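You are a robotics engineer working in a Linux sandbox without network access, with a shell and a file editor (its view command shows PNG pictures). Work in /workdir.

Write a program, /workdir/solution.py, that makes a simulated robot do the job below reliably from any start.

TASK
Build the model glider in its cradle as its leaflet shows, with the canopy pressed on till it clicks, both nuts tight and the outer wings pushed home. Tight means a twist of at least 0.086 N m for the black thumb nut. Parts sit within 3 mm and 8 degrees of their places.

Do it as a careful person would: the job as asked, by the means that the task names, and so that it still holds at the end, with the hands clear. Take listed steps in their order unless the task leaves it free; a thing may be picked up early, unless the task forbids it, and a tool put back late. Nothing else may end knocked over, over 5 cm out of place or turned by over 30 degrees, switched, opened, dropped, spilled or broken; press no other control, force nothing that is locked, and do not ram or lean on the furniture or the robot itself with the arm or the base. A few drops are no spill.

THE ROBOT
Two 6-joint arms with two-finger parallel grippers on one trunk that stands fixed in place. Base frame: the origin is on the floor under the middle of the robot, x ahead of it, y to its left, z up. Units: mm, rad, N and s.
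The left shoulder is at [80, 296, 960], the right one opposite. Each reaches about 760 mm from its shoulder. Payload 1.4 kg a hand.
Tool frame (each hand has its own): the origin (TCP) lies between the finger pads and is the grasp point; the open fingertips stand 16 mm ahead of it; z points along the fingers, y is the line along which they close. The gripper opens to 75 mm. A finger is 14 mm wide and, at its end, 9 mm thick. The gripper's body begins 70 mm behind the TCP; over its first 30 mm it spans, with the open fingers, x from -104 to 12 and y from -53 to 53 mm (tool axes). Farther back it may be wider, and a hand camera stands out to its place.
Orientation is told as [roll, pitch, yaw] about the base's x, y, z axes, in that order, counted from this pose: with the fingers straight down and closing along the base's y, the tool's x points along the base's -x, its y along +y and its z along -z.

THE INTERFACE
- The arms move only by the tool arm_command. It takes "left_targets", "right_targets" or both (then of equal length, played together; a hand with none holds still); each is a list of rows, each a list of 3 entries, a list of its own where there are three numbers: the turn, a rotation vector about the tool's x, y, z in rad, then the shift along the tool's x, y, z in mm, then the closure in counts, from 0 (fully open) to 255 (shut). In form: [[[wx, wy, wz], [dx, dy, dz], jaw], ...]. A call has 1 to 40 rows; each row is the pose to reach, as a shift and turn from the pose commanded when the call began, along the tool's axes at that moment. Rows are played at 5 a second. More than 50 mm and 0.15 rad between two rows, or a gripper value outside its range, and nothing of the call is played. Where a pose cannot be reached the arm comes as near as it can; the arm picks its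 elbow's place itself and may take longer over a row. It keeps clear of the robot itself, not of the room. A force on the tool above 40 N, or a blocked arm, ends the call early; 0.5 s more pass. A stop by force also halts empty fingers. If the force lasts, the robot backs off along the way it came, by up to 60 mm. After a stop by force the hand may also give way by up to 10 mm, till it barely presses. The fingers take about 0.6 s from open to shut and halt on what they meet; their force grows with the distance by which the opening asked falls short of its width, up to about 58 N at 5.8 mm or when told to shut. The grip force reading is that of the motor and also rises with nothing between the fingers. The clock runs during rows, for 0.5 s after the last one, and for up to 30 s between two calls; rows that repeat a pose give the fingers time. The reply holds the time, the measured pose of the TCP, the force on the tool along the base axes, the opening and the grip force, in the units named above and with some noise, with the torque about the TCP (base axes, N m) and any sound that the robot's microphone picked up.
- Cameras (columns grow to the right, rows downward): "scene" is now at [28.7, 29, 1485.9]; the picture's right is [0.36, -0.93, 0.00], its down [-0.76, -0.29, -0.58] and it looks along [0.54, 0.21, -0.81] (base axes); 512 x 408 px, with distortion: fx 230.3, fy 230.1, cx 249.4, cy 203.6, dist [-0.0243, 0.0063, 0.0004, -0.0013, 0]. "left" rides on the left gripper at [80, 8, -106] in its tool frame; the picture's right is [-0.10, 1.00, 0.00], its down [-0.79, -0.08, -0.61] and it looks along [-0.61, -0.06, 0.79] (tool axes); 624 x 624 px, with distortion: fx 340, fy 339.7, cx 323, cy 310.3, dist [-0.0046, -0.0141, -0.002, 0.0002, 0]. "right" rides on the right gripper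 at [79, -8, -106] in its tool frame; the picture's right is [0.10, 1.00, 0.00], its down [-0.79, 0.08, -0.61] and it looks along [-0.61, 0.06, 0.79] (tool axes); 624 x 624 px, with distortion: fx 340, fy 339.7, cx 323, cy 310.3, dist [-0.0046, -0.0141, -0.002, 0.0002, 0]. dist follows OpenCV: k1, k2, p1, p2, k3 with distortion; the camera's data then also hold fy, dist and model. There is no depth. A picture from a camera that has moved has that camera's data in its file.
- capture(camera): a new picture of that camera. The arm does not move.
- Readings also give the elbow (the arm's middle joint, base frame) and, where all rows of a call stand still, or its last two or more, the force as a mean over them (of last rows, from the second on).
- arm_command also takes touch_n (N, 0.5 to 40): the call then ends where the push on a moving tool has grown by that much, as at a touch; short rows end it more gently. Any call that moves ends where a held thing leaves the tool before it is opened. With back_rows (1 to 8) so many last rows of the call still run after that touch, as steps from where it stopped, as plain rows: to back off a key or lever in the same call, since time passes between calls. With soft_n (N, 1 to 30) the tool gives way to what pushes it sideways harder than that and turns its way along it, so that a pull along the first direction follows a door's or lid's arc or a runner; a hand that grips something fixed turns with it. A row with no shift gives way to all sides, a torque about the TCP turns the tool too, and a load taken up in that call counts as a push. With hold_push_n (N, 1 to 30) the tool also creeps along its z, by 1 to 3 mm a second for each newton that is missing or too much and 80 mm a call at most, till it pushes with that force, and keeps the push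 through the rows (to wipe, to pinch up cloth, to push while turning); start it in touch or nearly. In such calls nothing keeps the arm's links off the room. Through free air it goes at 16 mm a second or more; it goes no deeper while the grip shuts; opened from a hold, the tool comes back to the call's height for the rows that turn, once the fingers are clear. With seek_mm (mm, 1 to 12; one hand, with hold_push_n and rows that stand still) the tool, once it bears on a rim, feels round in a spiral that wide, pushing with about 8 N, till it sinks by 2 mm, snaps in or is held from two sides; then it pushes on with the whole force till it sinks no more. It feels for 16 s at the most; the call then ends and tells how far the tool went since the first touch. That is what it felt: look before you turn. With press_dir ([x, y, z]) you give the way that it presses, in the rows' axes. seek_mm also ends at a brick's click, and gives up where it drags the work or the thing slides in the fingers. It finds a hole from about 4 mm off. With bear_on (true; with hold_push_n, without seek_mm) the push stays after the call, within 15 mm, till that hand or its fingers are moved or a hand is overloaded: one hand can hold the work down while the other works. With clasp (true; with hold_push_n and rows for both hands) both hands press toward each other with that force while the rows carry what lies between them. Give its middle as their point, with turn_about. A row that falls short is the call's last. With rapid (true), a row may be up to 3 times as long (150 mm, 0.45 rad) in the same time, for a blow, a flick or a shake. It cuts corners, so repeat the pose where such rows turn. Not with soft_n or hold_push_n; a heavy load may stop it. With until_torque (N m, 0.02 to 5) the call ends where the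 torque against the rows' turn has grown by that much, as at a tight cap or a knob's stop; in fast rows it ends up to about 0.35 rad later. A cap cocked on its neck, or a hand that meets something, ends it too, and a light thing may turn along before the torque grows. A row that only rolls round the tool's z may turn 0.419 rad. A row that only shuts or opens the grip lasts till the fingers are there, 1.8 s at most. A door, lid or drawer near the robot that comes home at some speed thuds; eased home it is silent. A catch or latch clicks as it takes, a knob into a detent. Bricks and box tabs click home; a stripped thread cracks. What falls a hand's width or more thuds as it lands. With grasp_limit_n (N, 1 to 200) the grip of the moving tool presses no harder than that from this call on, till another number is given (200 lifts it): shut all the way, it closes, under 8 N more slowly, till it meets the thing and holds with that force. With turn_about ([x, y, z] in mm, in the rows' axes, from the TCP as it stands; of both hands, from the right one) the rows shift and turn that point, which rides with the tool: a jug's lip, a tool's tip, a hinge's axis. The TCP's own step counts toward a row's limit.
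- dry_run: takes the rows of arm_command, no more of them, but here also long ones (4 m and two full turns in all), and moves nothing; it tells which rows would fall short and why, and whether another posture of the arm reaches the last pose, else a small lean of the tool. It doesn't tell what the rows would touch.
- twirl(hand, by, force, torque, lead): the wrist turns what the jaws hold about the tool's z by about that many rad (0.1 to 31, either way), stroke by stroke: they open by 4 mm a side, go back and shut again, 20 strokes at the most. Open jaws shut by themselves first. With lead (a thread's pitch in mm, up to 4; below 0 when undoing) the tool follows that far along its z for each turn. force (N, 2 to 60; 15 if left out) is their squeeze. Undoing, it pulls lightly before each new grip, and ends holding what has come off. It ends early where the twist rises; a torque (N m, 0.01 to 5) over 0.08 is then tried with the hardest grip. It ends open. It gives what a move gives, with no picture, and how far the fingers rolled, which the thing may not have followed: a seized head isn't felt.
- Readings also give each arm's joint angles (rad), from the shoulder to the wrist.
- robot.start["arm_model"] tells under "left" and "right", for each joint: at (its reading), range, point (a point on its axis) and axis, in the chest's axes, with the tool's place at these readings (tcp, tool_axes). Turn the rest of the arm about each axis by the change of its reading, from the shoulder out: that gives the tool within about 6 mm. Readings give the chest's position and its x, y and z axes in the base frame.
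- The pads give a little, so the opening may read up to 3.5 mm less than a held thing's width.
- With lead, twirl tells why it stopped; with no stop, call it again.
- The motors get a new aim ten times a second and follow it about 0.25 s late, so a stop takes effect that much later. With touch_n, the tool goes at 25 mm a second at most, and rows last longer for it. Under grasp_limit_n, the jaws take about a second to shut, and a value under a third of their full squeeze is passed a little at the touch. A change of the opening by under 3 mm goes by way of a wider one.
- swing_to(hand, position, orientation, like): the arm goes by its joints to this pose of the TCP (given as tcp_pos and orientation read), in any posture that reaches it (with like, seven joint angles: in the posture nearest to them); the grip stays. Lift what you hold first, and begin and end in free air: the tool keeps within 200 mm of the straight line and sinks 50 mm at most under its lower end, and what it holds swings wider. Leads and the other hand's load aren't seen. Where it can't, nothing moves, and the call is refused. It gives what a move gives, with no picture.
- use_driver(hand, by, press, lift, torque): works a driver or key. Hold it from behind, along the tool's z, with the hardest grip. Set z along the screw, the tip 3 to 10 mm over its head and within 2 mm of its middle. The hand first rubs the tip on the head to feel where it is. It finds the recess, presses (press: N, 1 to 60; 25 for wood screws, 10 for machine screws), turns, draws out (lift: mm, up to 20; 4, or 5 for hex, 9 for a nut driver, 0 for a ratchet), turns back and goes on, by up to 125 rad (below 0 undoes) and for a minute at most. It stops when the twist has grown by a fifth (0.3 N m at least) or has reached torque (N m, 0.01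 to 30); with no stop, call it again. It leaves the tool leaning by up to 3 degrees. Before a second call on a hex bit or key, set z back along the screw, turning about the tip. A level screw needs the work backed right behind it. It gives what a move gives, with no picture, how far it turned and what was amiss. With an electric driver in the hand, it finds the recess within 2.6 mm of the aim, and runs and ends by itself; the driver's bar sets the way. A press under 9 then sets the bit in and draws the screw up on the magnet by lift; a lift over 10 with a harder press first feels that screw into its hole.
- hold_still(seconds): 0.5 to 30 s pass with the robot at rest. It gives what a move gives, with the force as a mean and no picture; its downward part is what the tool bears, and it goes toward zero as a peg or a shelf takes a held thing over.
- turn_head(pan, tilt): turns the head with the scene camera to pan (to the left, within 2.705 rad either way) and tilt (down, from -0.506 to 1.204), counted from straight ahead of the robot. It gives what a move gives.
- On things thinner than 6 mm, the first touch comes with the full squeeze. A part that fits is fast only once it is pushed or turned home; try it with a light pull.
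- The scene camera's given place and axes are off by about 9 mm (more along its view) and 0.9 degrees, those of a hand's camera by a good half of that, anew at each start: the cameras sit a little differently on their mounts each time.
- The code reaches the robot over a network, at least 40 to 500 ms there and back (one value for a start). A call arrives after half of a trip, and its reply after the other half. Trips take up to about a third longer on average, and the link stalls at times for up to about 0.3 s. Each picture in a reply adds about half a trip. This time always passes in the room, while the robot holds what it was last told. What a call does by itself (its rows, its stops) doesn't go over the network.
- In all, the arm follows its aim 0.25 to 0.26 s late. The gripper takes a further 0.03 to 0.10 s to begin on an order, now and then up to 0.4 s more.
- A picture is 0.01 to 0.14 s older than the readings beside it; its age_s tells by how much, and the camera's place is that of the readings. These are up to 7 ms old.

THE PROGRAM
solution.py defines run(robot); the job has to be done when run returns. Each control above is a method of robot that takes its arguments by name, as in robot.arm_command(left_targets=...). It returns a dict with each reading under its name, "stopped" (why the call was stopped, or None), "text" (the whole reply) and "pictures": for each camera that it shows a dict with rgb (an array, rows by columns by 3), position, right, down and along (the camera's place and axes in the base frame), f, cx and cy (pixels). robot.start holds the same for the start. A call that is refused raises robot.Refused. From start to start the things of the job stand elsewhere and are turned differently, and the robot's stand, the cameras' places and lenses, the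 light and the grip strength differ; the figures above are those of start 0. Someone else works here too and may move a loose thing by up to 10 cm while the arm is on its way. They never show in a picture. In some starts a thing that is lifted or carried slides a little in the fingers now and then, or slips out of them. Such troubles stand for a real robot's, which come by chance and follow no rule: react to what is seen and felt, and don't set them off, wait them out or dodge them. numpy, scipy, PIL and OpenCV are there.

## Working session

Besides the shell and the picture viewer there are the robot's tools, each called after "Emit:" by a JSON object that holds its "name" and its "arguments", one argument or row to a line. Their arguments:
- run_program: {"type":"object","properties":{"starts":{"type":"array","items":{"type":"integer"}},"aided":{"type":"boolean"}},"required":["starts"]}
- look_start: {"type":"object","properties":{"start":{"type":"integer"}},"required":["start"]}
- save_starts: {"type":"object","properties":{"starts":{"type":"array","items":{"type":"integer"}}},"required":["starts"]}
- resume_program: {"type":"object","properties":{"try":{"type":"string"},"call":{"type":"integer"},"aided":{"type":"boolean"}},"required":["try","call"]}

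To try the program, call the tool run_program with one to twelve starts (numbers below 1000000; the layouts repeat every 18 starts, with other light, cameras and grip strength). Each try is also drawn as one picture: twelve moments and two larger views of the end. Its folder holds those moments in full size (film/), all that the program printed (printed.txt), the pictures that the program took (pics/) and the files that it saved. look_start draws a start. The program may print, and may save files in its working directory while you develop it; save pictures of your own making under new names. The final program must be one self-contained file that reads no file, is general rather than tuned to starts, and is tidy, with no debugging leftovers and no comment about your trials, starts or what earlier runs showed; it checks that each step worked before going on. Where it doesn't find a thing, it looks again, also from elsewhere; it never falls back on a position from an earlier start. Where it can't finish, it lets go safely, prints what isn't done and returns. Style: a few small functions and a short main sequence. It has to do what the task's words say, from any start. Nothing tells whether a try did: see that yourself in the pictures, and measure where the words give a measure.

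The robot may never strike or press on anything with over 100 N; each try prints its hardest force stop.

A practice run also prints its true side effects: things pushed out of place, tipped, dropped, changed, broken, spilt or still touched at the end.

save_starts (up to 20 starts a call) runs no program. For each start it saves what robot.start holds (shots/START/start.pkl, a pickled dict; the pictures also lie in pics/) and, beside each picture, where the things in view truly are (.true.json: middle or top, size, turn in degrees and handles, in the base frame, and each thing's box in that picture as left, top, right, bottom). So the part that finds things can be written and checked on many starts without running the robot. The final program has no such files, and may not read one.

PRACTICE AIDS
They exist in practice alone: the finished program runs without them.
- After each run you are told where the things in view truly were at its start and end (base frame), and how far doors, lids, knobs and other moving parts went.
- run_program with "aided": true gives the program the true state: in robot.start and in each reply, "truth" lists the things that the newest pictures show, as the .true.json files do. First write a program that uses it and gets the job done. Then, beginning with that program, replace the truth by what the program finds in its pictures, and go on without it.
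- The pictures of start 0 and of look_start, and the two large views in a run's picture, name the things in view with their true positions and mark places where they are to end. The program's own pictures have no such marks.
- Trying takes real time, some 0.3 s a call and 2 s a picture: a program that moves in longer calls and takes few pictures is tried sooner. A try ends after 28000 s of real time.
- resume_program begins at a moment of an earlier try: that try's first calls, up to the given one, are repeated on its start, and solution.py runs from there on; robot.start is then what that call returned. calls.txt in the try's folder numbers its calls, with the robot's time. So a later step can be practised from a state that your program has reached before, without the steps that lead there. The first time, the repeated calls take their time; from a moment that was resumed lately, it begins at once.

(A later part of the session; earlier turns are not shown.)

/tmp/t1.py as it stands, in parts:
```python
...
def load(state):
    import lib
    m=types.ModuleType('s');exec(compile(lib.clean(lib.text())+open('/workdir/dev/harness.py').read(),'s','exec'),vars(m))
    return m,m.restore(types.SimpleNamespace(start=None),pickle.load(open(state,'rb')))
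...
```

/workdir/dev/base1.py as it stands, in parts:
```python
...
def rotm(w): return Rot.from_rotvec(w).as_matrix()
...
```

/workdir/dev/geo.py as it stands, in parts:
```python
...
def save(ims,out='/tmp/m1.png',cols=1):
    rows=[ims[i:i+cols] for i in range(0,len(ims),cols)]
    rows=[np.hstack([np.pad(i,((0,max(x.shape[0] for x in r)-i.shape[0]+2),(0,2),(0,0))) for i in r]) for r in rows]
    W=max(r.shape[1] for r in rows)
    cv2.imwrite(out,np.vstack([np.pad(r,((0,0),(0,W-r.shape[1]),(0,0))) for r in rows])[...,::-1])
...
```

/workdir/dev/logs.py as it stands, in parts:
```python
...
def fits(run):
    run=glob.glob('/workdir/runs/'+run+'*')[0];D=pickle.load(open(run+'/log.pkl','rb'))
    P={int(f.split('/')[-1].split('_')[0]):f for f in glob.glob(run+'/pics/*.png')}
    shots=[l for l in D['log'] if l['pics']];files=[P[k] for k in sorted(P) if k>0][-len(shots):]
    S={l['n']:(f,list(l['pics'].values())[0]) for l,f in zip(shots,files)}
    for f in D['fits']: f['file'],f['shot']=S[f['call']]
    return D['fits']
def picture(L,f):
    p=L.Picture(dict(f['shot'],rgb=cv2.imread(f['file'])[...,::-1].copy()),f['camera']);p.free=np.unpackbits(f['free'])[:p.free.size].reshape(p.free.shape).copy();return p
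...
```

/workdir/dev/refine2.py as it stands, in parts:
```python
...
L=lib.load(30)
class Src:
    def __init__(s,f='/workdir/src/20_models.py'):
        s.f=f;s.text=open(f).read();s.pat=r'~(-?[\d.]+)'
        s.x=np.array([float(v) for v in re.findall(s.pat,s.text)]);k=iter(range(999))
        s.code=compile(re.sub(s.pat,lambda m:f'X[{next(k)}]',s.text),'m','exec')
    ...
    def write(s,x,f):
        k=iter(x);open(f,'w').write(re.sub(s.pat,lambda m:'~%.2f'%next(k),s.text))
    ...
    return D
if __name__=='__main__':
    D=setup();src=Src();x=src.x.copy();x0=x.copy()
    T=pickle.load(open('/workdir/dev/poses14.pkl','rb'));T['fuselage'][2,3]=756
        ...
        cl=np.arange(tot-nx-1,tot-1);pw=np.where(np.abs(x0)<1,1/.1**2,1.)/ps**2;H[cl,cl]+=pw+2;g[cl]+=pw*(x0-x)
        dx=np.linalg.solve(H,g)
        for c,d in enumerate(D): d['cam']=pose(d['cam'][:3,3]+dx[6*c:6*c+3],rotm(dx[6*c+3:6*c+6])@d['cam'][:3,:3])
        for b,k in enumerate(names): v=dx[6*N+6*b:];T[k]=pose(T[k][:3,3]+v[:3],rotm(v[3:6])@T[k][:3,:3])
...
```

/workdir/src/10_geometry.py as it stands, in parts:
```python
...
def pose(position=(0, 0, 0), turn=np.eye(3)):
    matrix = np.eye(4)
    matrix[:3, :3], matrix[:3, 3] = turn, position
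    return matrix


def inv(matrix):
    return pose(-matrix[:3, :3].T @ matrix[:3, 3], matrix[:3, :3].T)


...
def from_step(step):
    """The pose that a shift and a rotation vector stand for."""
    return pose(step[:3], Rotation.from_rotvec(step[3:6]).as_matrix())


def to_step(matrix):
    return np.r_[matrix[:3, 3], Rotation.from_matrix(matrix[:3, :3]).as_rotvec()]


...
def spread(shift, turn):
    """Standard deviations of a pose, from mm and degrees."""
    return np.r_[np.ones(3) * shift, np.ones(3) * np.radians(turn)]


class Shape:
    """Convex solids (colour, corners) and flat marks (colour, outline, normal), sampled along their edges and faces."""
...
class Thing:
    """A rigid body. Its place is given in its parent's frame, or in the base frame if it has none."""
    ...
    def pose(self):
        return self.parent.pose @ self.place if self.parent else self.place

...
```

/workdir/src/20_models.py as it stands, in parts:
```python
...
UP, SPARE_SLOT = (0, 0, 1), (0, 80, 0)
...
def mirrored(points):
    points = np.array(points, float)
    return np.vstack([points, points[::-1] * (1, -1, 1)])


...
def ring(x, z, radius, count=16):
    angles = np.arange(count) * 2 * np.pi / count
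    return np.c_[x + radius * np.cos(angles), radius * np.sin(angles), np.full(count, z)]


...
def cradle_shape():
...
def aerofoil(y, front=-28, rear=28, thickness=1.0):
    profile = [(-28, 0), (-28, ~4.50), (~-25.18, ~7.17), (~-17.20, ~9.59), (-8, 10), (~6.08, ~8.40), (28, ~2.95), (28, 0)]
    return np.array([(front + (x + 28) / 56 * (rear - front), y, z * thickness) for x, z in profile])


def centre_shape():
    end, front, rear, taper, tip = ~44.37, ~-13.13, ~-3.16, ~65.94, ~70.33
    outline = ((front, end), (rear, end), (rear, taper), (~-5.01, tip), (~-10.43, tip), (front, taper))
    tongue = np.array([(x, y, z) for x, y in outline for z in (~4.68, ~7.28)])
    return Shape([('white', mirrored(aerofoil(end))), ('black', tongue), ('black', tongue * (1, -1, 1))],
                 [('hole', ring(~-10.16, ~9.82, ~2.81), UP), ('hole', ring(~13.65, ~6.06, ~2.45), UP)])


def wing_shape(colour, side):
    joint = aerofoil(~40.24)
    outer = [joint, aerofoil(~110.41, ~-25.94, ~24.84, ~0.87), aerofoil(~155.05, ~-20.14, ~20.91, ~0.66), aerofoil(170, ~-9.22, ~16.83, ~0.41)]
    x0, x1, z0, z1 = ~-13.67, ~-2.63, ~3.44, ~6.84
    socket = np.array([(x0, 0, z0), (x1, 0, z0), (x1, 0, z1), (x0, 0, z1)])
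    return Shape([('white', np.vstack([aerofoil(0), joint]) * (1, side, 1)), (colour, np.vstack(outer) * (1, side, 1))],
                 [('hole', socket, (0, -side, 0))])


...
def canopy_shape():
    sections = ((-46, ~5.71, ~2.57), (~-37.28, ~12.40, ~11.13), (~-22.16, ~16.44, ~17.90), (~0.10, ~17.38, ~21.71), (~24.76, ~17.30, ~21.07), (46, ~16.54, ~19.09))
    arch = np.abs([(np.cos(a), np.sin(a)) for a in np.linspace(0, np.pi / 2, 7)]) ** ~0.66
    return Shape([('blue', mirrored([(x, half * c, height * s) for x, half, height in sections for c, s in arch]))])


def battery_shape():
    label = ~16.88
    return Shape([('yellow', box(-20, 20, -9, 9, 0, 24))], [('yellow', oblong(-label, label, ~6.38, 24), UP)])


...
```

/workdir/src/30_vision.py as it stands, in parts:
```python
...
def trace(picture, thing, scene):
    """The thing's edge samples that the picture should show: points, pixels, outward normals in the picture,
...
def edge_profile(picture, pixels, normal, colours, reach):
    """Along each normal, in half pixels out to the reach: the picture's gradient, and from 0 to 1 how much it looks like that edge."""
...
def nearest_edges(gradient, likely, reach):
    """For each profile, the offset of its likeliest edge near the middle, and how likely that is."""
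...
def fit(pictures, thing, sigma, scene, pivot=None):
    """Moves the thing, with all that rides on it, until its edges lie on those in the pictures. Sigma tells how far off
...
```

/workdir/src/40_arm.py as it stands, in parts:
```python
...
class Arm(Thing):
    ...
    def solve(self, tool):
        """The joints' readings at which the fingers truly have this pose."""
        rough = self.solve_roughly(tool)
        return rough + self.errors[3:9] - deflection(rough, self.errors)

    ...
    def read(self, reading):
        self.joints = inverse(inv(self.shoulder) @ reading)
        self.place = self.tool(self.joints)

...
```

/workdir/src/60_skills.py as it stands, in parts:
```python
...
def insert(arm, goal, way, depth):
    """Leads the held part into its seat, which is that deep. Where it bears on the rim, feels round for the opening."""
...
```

View /tmp/m1.png

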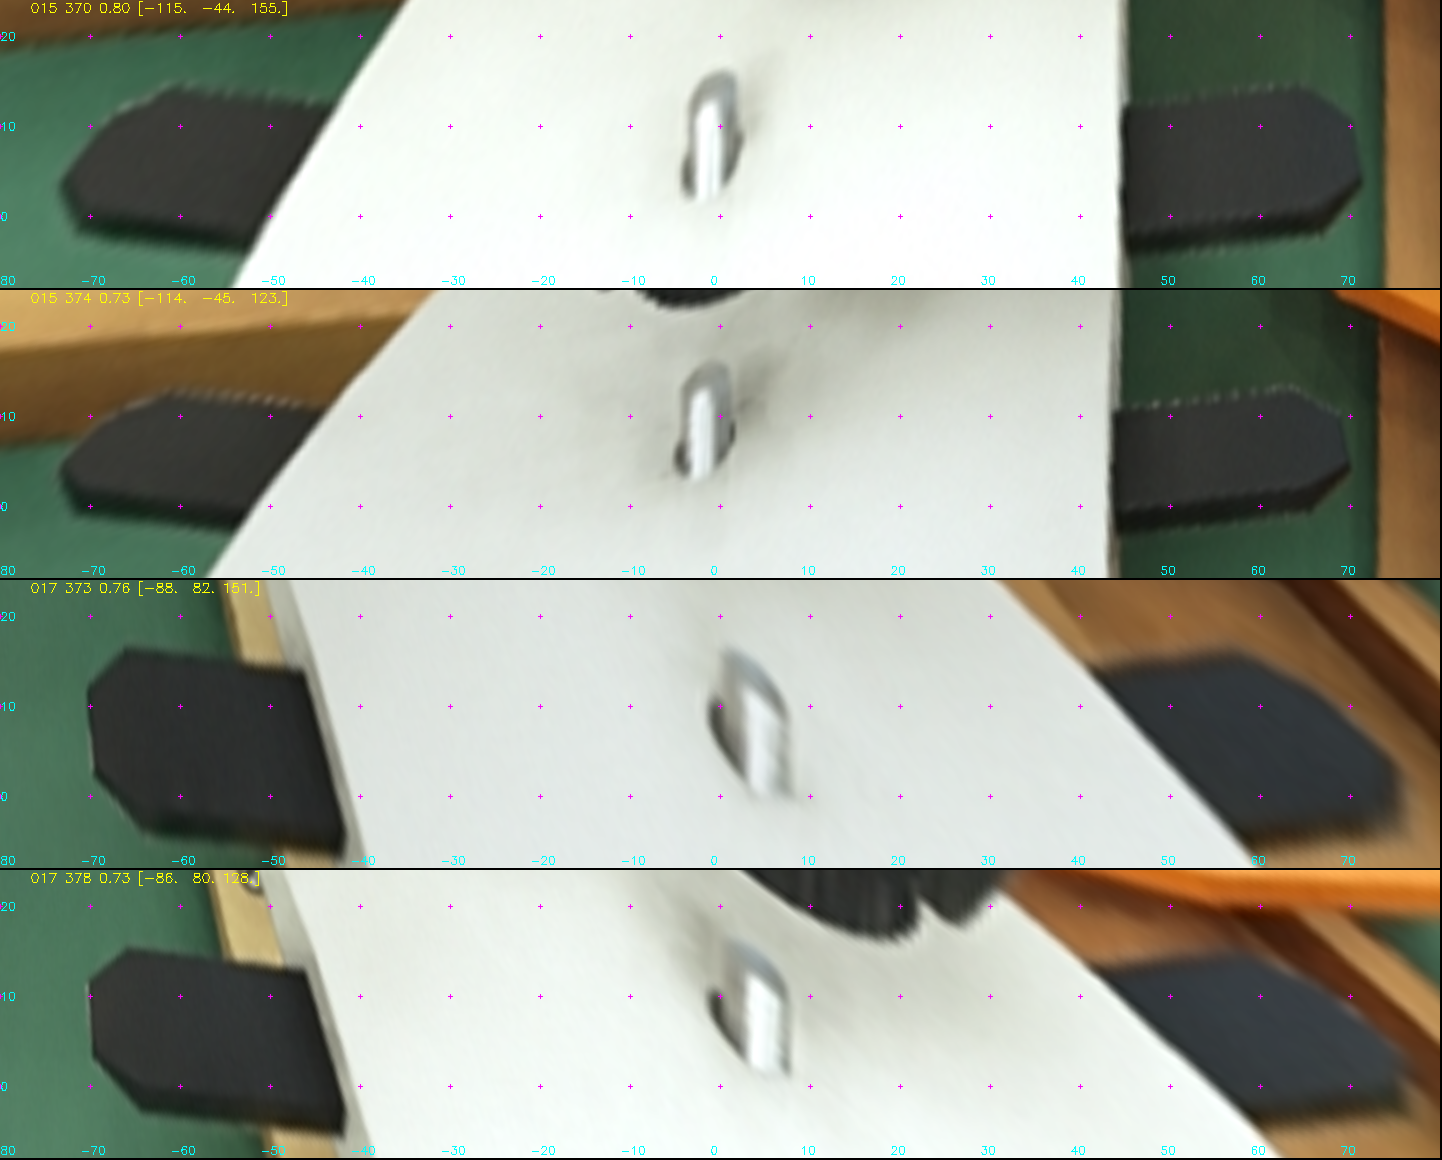

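```bash
cd /workdir; cp src/20_models.py dev/models_before3.py; python3 - <<'E'
s=open('src/20_models.py').read()
old=s[s.index("def centre_shape"):s.index("def wing_shape")]
new='''def centre_shape():
    end, front, rear, under, over, slope = ~44.37, ~-13.13, ~-3.16, ~3.4, ~6.4, ~0.105
    sections = ((end, 0, 0), (~65.94, 0, 0), (~70.33, ~2.3, ~0.9))
    tongue = np.array([(x, y, z + slope * (y - end)) for y, dx, dz in sections for x in (front + dx, rear - dx) for z in (under + dz, over - dz)])
    return Shape([('white', mirrored(aerofoil(end))), ('black', tongue), ('black', tongue * (1, -1, 1))],
                 [('hole', ring(~-10.16, ~9.82, ~2.81), UP), ('hole', ring(~13.65, ~6.06, ~2.45), UP)])


'''
s=s.replace(old,new);open('src/20_models.py','w').write(s)
s=open('dev/refine2.py').read()
s=s.replace("if __name__=='__main__':\n","""import logs
KEY={'fuselage':'fuselage','battery':'battery','weight':'weight','canopy':'canopy','tailplane':'tailplane','wing centre':'centre','wing nut':'nut','tail nut':'nut2','fin':'fin','pod':'pod','green wing':'green','red wing':'red','cradle':'cradle'}
def closeups(runs):
    out={}
    for run in runs:
        for f in logs.fits(run):
            if f['q']>0.5 and f['joints'] is not None and not(run=='015' and f['at']>500):
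                e=out.setdefault((run,f['call']),dict(f=f,names={}))
                e['scene']={KEY[n]:T for n,T in f['scene'].items() if n in KEY};e['names'][KEY[f['name']]]=1;e.setdefault('free',f['free'])
                if f['name']=='fuselage': e['names'].update({KEY[n]:1 for n,T in f['scene'].items() if n in('canopy','tailplane','wing centre','fin','pod','green wing','red wing') and T[2,3]>790})
    for e in out.values(): e['pic']=logs.picture(L,dict(e['f'],free=e['free']))
    return list(out.values())
def extra(E,S,dV,R_,nx,dil):
    H=np.zeros((nx+1,nx+1));g=np.zeros(nx+1);stat={}
    for e in E:
        p=e['pic'];sc={k:L.Thing(k,S[k].shape,L.from_step(L.to_step(T))) for k,T in e['scene'].items()}
        for k in e['names']:
            t=sc[k];s=t.shape
            if 'fitted' not in e: L.fit([p],t,L.spread(1.5,.7),list(sc.values()))
            P,uv,nn,G,ln,col,rim,idx=L.trace(p,t,list(sc.values()))
            if len(P)<20: continue
            gr,lk=L.edge_profile(p,uv,nn,col,R_);r,st=L.nearest_edges(gr,lk,R_);r=r-dil*rim
            w=st*np.minimum(ln/3,1)/(1+(r/(R_/4))**2)**2/max(1,R_/3)**2*.5
            dP=dV[k][s.start[idx]]*(1-s.share[idx])[...,None]+dV[k][s.end[idx]]*s.share[idx][...,None]
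            A=np.c_[G,np.cross(P-t.middle,G)];B=np.c_[np.einsum('ni,nij->nj',G@t.pose[:3,:3],dP),rim]
            Hi=np.linalg.inv(A.T*w@A+np.diag([.3]*3+[1000]*3));W=B.T*w@A
            H+=B.T*w@B-W@Hi@W.T;g+=B.T@(w*r)-W@Hi@(A.T@(w*r));d=Hi@(A.T@(w*r))
            e['scene'][k]=pose(t.middle+d[:3],rotm(d[3:]))@pose(-t.middle)@t.pose;stat.setdefault(k,[]).extend(np.abs(r[st>.3]))
        e['fitted']=1;p.maps={}
    return H,g,stat
if __name__=='__main__':
    E=closeups(sys.argv[2].split(','));print(len(E),'closeups')
""")
s=s.replace("        dx=np.linalg.solve(H,g)\n","        He,ge,se=extra(E,S,dV,R_+.5,nx,dil);H[-nx-1:,-nx-1:]+=He;g[-nx-1:]+=ge\n        if it%3==2: print('  close',' '.join(f'{k}:{np.median(v):.2f}' for k,v in se.items()))\n        dx=np.linalg.solve(H,g)\n")
open('dev/refine2.py','w').write(s)
E
export OMP_NUM_THREADS=2; time python3 dev/refine2.py "[(4,1.5)]*3+[(3,1.5)]*3+[(2.5,1.5)]*3" 011,012,015,016,017 2>&1 | tail -12 | cut -c1-900; python3 - <<'E'
import re
a=open('/workdir/src/20_models.py').read().split('\n');b=open('/workdir/dev/models_fit2.py').read().split('\n')
for x,y in zip(a,b):
    u=[float(v) for v in re.findall(r'~(-?[\d.]+)',x)];v=[float(v) for v in re.findall(r'~(-?[\d.]+)',y)]
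    d=[(p,q) for p,q in zip(u,v) if abs(p-q)>0.3]
    if d or 'slope' in x: print(x.strip()[:40],d if 'slope' not in x else v)
E
```

```text
89 closeups
  close fuselage:0.30 cradle:0.11 battery:0.15 weight:0.17 canopy:0.39 tailplane:0.11 centre:0.22 nut:0.30 nut2:0.23
2 4 dil -0.15 feat 0.17 cradle:0.26 fuselage:0.28 centre:0.24 tailplane:0.16 red:0.17 green:0.19 pod:0.42 fin:0.16 canopy:0.34 battery:0.39 weight:0.18 nut:0.36 nut2:0.46
  close fuselage:0.29 cradle:0.11 battery:0.14 weight:0.16 canopy:0.31 tailplane:0.11 centre:0.20 nut:0.27 nut2:0.18
5 3 dil -0.14 feat 0.17 cradle:0.24 fuselage:0.27 centre:0.23 tailplane:0.16 red:0.16 green:0.19 pod:0.37 fin:0.15 canopy:0.32 battery:0.35 weight:0.17 nut:0.35 nut2:0.40
  close fuselage:0.28 cradle:0.11 battery:0.15 weight:0.15 canopy:0.30 tailplane:0.10 centre:0.19 nut:0.25 nut2:0.17
8 2.5 dil -0.13 feat 0.17 cradle:0.22 fuselage:0.26 centre:0.22 tailplane:0.16 red:0.16 green:0.18 pod:0.35 fin:0.16 canopy:0.31 battery:0.33 weight:0.17 nut:0.34 nut2:0.39
cradle [ 1.95 -5.06  0.03] [-0.02 -0.    0.  ]; fuselage [0.12 0.23 0.  ] [-0.    0.   -0.45]; centre [-0.26 -0.14 -0.05] [-0.01  0.01 -0.27]; tailplane [-0.29 -0.1   0.02] [-0.   -0.01 -0.3 ]; red [ 0.52 -0.25 -0.  ] [-0.01  0.   -0.11]; green [-0.34  0.14 -0.01] [-0.02  0.01  0.1 ]; pod [0.16 0.19 0.  ] [0.   0.   0.41]; fin [-0.03  0.4   0.  ] [ 0.    0.   -0.38]; canopy [ 0.23 -0.53 -0.01] [ 0.   -0.   -0.39]; battery [ 0.04 -0.09  0.01] [ 0.   -0.   -0.15]; weight [-0.36 -0.03 -0.01] [ 0. -0.  0.]; nut [0.19 0.17 0.02] [-0.   -0.   -0.01]; nut2 [0.02 0.   0.  ] [ 0.   -0.    0.01]; 
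return np.array([(x, y, z) for x in (x0, [(2.22, 4.46), (1.67, 2.26)]
cheeks = [cheek(x0, x1, inner, half, top [(45.04, 46.66)]
sections = [(~-116.76, ~3.08, ~22.90, 15 [(-109.36, -110.58), (8.67, 8.03), (27.03, 26.55), (-97.65, -98.81), (-81.55, -80.57), (16.02, 16.35)]
('white', slab([(~-3.95, seat_half), (~5 [(73.39, 76.06), (10.23, 9.75)]
end, front, rear, under, over, slope = ~ [44.37, -13.12, -3.19, 3.21, 6.16, 0.12]
sections = ((end, 0, 0), (~65.94, 0, 0), [(65.94, 65.29)]
tongue = np.array([(x, y, z + slope * (y []
stations = ((3, 0.5, ~2.39), (~15.00, ~1 [(15.0, 15.41)]
sections = ((-46, ~5.71, ~2.57), (~-37.2 [(2.57, 1.77), (-37.28, -37.92), (12.4, 12.07), (-22.16, -23.34), (21.71, 21.23)]
real	4m4.578s
user	7m28.670s
sys	0m7.560s
```

```bash
cd /workdir; cp dev/models_fit2.py src/20_models.py; sed -i 's/~0\.12$/~0.12/' src/20_models.py; cat > /tmp/v2.py <<'E'
import sys; sys.path.insert(0,'/workdir/dev')
from logs import *
L=lib.load(45);ims=[];SH=dict(canopy=L.canopy_shape(),battery=L.battery_shape(),cradle=L.cradle_shape())
for run,name,pick in(('011','canopy',(0,1,2,5)),('011','battery',(1,2,4,5))):
    F=[f for f in fits(run) if f['name']==name]
    for f in [F[i] for i in pick]:
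        p=picture(L,f);t=L.Thing('c',SH[name],f['pose']);q=L.fit([p],t,L.spread(2,1),[t]);uv=L.trace(p,t,[t])[1];size=390
        c=(uv.min(0)+uv.max(0))/2;s=size/(np.ptp(uv,axis=0).max()+40);M=np.array([[-s,0,size/2+s*c[0]],[0,-s,size/2+s*c[1]]])
        im=cv2.warpAffine(p.rgb.astype('u1'),M,(size,size),flags=cv2.INTER_CUBIC)
        for u in np.rint(uv@M[:,:2].T+M[:,2]).astype(int): im[u[1],u[0]]=(255,0,255);im[u[1]-1,u[0]]=(255,255,255)
        cv2.putText(im,'%d %.2f %s'%(f['at'],q,(t.pose-f['pose'])[:3,3].round(1)),(3,14),0,.5,(255,255,0));ims.append(im)
save(ims,cols=4)
E
python3 /tmp/v2.py; grep -A6 'def canopy_shape' src/20_models.py | cut -c1-220
```

```text
def canopy_shape():
    sections = ((-46, ~5.68, ~1.77), (~-37.92, ~12.07, ~10.95), (~-23.34, ~16.35, ~17.62), (~0.08, ~17.39, ~21.23), (~24.62, ~17.27, ~20.98), (46, ~16.47, ~19.01))
    arch = np.abs([(np.cos(a), np.sin(a)) for a in np.linspace(0, np.pi / 2, 7)]) ** ~0.63
    return Shape([('blue', mirrored([(x, half * c, height * s) for x, half, height in sections for c, s in arch]))])


def battery_shape():
```

View /tmp/m1.png

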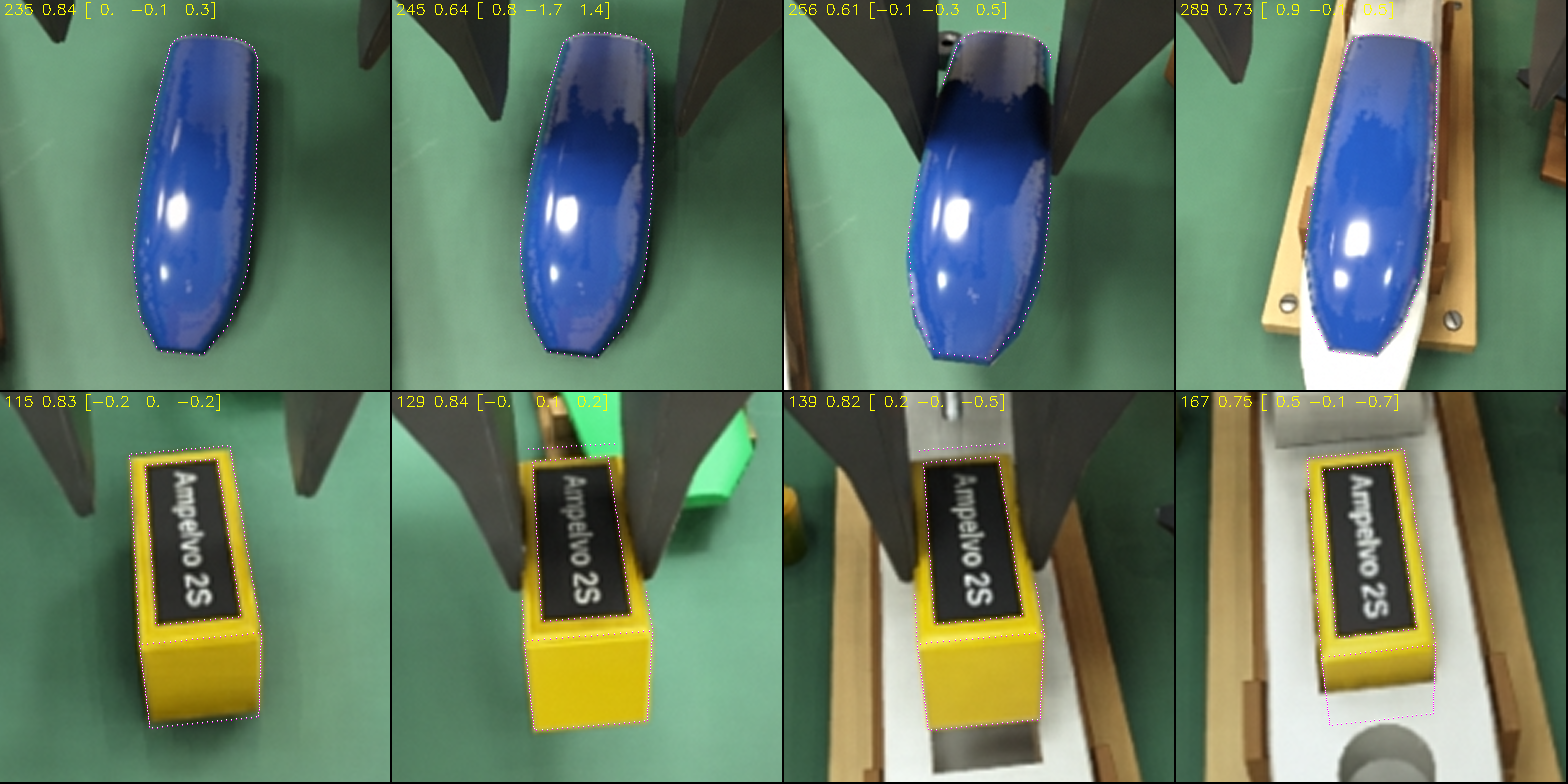

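```bash
cd /workdir && ls -la src dev runs 2>/dev/null | head -100 && wc -l src/*.py
```

```text
dev:
total 1248
drwxr-xr-x 2 agent agent   4096 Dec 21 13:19 .
drwxr-xr-x 8 agent agent   4096 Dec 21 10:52 ..
-rw-r--r-- 1 agent agent   3489 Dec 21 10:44 ba.py
-rw-r--r-- 1 agent agent 978970 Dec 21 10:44 ba_008_start14.pkl
-rw-r--r-- 1 agent agent   1841 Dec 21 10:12 base0.py
-rw-r--r-- 1 agent agent   4001 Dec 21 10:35 base1.py
-rw-r--r-- 1 agent agent    669 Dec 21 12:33 build.py
-rw-r--r-- 1 agent agent    487 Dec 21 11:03 cal14.pkl
-rw-r--r-- 1 agent agent   1203 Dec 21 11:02 cal14.py
-rw-r--r-- 1 agent agent  15802 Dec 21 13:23 cams14.pkl
-rw-r--r-- 1 agent agent  12699 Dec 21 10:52 cams14_0.pkl
-rw-r--r-- 1 agent agent  15802 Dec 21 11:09 cams14_1.pkl
-rw-r--r-- 1 agent agent   3038 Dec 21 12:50 cr.pkl
-rw-r--r-- 1 agent agent   1560 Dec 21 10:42 data.py
-rw-r--r-- 1 agent agent   2062 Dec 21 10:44 errfit.py
-rw-r--r-- 1 agent agent   1291 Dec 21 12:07 fits.py
-rw-r--r-- 1 agent agent   2178 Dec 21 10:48 geo.py
-rw-r--r-- 1 agent agent  28730 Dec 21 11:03 grip.pkl
-rw-r--r-- 1 agent agent   4321 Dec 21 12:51 harness.py
-rw-r--r-- 1 agent agent   1833 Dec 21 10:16 kin.py
-rw-r--r-- 1 agent agent    447 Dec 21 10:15 kin0.py
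-rw-r--r-- 1 agent agent   1302 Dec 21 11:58 lib.py
-rw-r--r-- 1 agent agent   1571 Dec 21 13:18 logs.py
-rw-r--r-- 1 agent agent   9456 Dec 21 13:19 models_before3.py
-rw-r--r-- 1 agent agent   5536 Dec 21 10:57 models_fit.py
-rw-r--r-- 1 agent agent   9505 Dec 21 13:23 models_fit2.py
-rw-r--r-- 1 agent agent   5064 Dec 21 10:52 models_src.py
-rw-r--r-- 1 agent agent    620 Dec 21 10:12 mont.py
-rw-r--r-- 1 agent agent   1171 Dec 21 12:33 off.py
-rw-r--r-- 1 agent agent    749 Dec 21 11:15 ov.py
-rw-r--r-- 1 agent agent   1694 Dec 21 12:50 p1.py
-rw-r--r-- 1 agent agent   1251 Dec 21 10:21 plot.py
-rw-r--r-- 1 agent agent   2310 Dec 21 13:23 poses14.pkl
-rw-r--r-- 1 agent agent   2310 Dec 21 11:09 poses14_1.pkl
-rw-r--r-- 1 agent agent   8391 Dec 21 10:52 refine.py
-rw-r--r-- 1 agent agent  10004 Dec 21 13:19 refine2.py
-rw-r--r-- 1 agent agent   1691 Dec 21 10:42 sfm.py
-rw-r--r-- 1 agent agent   3803 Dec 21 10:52 shapes.py
-rw-r--r-- 1 agent agent   6093 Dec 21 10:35 survey.py
-rw-r--r-- 1 agent agent   1085 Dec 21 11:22 truth.py
-rw-r--r-- 1 agent agent   1377 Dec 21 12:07 x1.py
-rw-r--r-- 1 agent agent   1133 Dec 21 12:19 x2.py
-rw-r--r-- 1 agent agent   2979 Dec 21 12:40 x3.py
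-rw-r--r-- 1 agent agent   2605 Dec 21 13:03 x4.py
-rw-r--r-- 1 agent agent    588 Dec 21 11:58 x_survey.py

runs:
total 80
drwxr-xr-x 20 agent agent 4096 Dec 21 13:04 .
drwxr-xr-x  8 agent agent 4096 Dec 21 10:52 ..
drwxr-xr-x  3 agent agent 4096 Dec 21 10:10 002_start1
drwxr-xr-x  4 agent agent 4096 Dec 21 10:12 003_start7
drwxr-xr-x  4 agent agent 4096 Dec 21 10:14 004_start7
drwxr-xr-x  4 agent agent 4096 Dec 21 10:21 005_start14
drwxr-xr-x  4 agent agent 4096 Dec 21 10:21 005_start7
drwxr-xr-x  4 agent agent 4096 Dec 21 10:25 006_start7
drwxr-xr-x  4 agent agent 4096 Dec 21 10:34 007_start14
drwxr-xr-x  4 agent agent 4096 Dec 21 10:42 008_start14
drwxr-xr-x  4 agent agent 4096 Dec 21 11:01 009_start14
drwxr-xr-x  4 agent agent 4096 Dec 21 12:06 010_start14
drwxr-xr-x  4 agent agent 4096 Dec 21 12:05 010_start3
drwxr-xr-x  4 agent agent 4096 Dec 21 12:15 011_start14
drwxr-xr-x  4 agent agent 4096 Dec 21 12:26 012_start14
drwxr-xr-x  4 agent agent 4096 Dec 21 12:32 013_start14
drwxr-xr-x  4 agent agent 4096 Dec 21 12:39 014_start14
drwxr-xr-x  4 agent agent 4096 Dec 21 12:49 015_start14
drwxr-xr-x  4 agent agent 4096 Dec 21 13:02 016_start14
drwxr-xr-x  4 agent agent 4096 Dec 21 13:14 017_start14

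src:
total 96
drwxr-xr-x 2 agent agent  4096 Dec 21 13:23 .
drwxr-xr-x 8 agent agent  4096 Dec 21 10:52 ..
-rw-r--r-- 1 agent agent   512 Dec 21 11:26 00_head.py
-rw-r--r-- 1 agent agent  6832 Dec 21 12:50 10_geometry.py
-rw-r--r-- 1 agent agent  9505 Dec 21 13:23 20_models.py
-rw-r--r-- 1 agent agent 12978 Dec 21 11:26 30_vision.py
-rw-r--r-- 1 agent agent  9754 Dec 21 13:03 40_arm.py
-rw-r--r-- 1 agent agent  4853 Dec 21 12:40 45_parts.py
-rw-r--r-- 1 agent agent  8639 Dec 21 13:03 50_bench.py
-rw-r--r-- 1 agent agent  5401 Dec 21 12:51 55_plan.py
-rw-r--r-- 1 agent agent  5726 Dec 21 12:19 60_skills.py
   16 src/00_head.py
  149 src/10_geometry.py
  166 src/20_models.py
  218 src/30_vision.py
  178 src/40_arm.py
   65 src/45_parts.py
  163 src/50_bench.py
   99 src/55_plan.py
  133 src/60_skills.py
 1187 total
```

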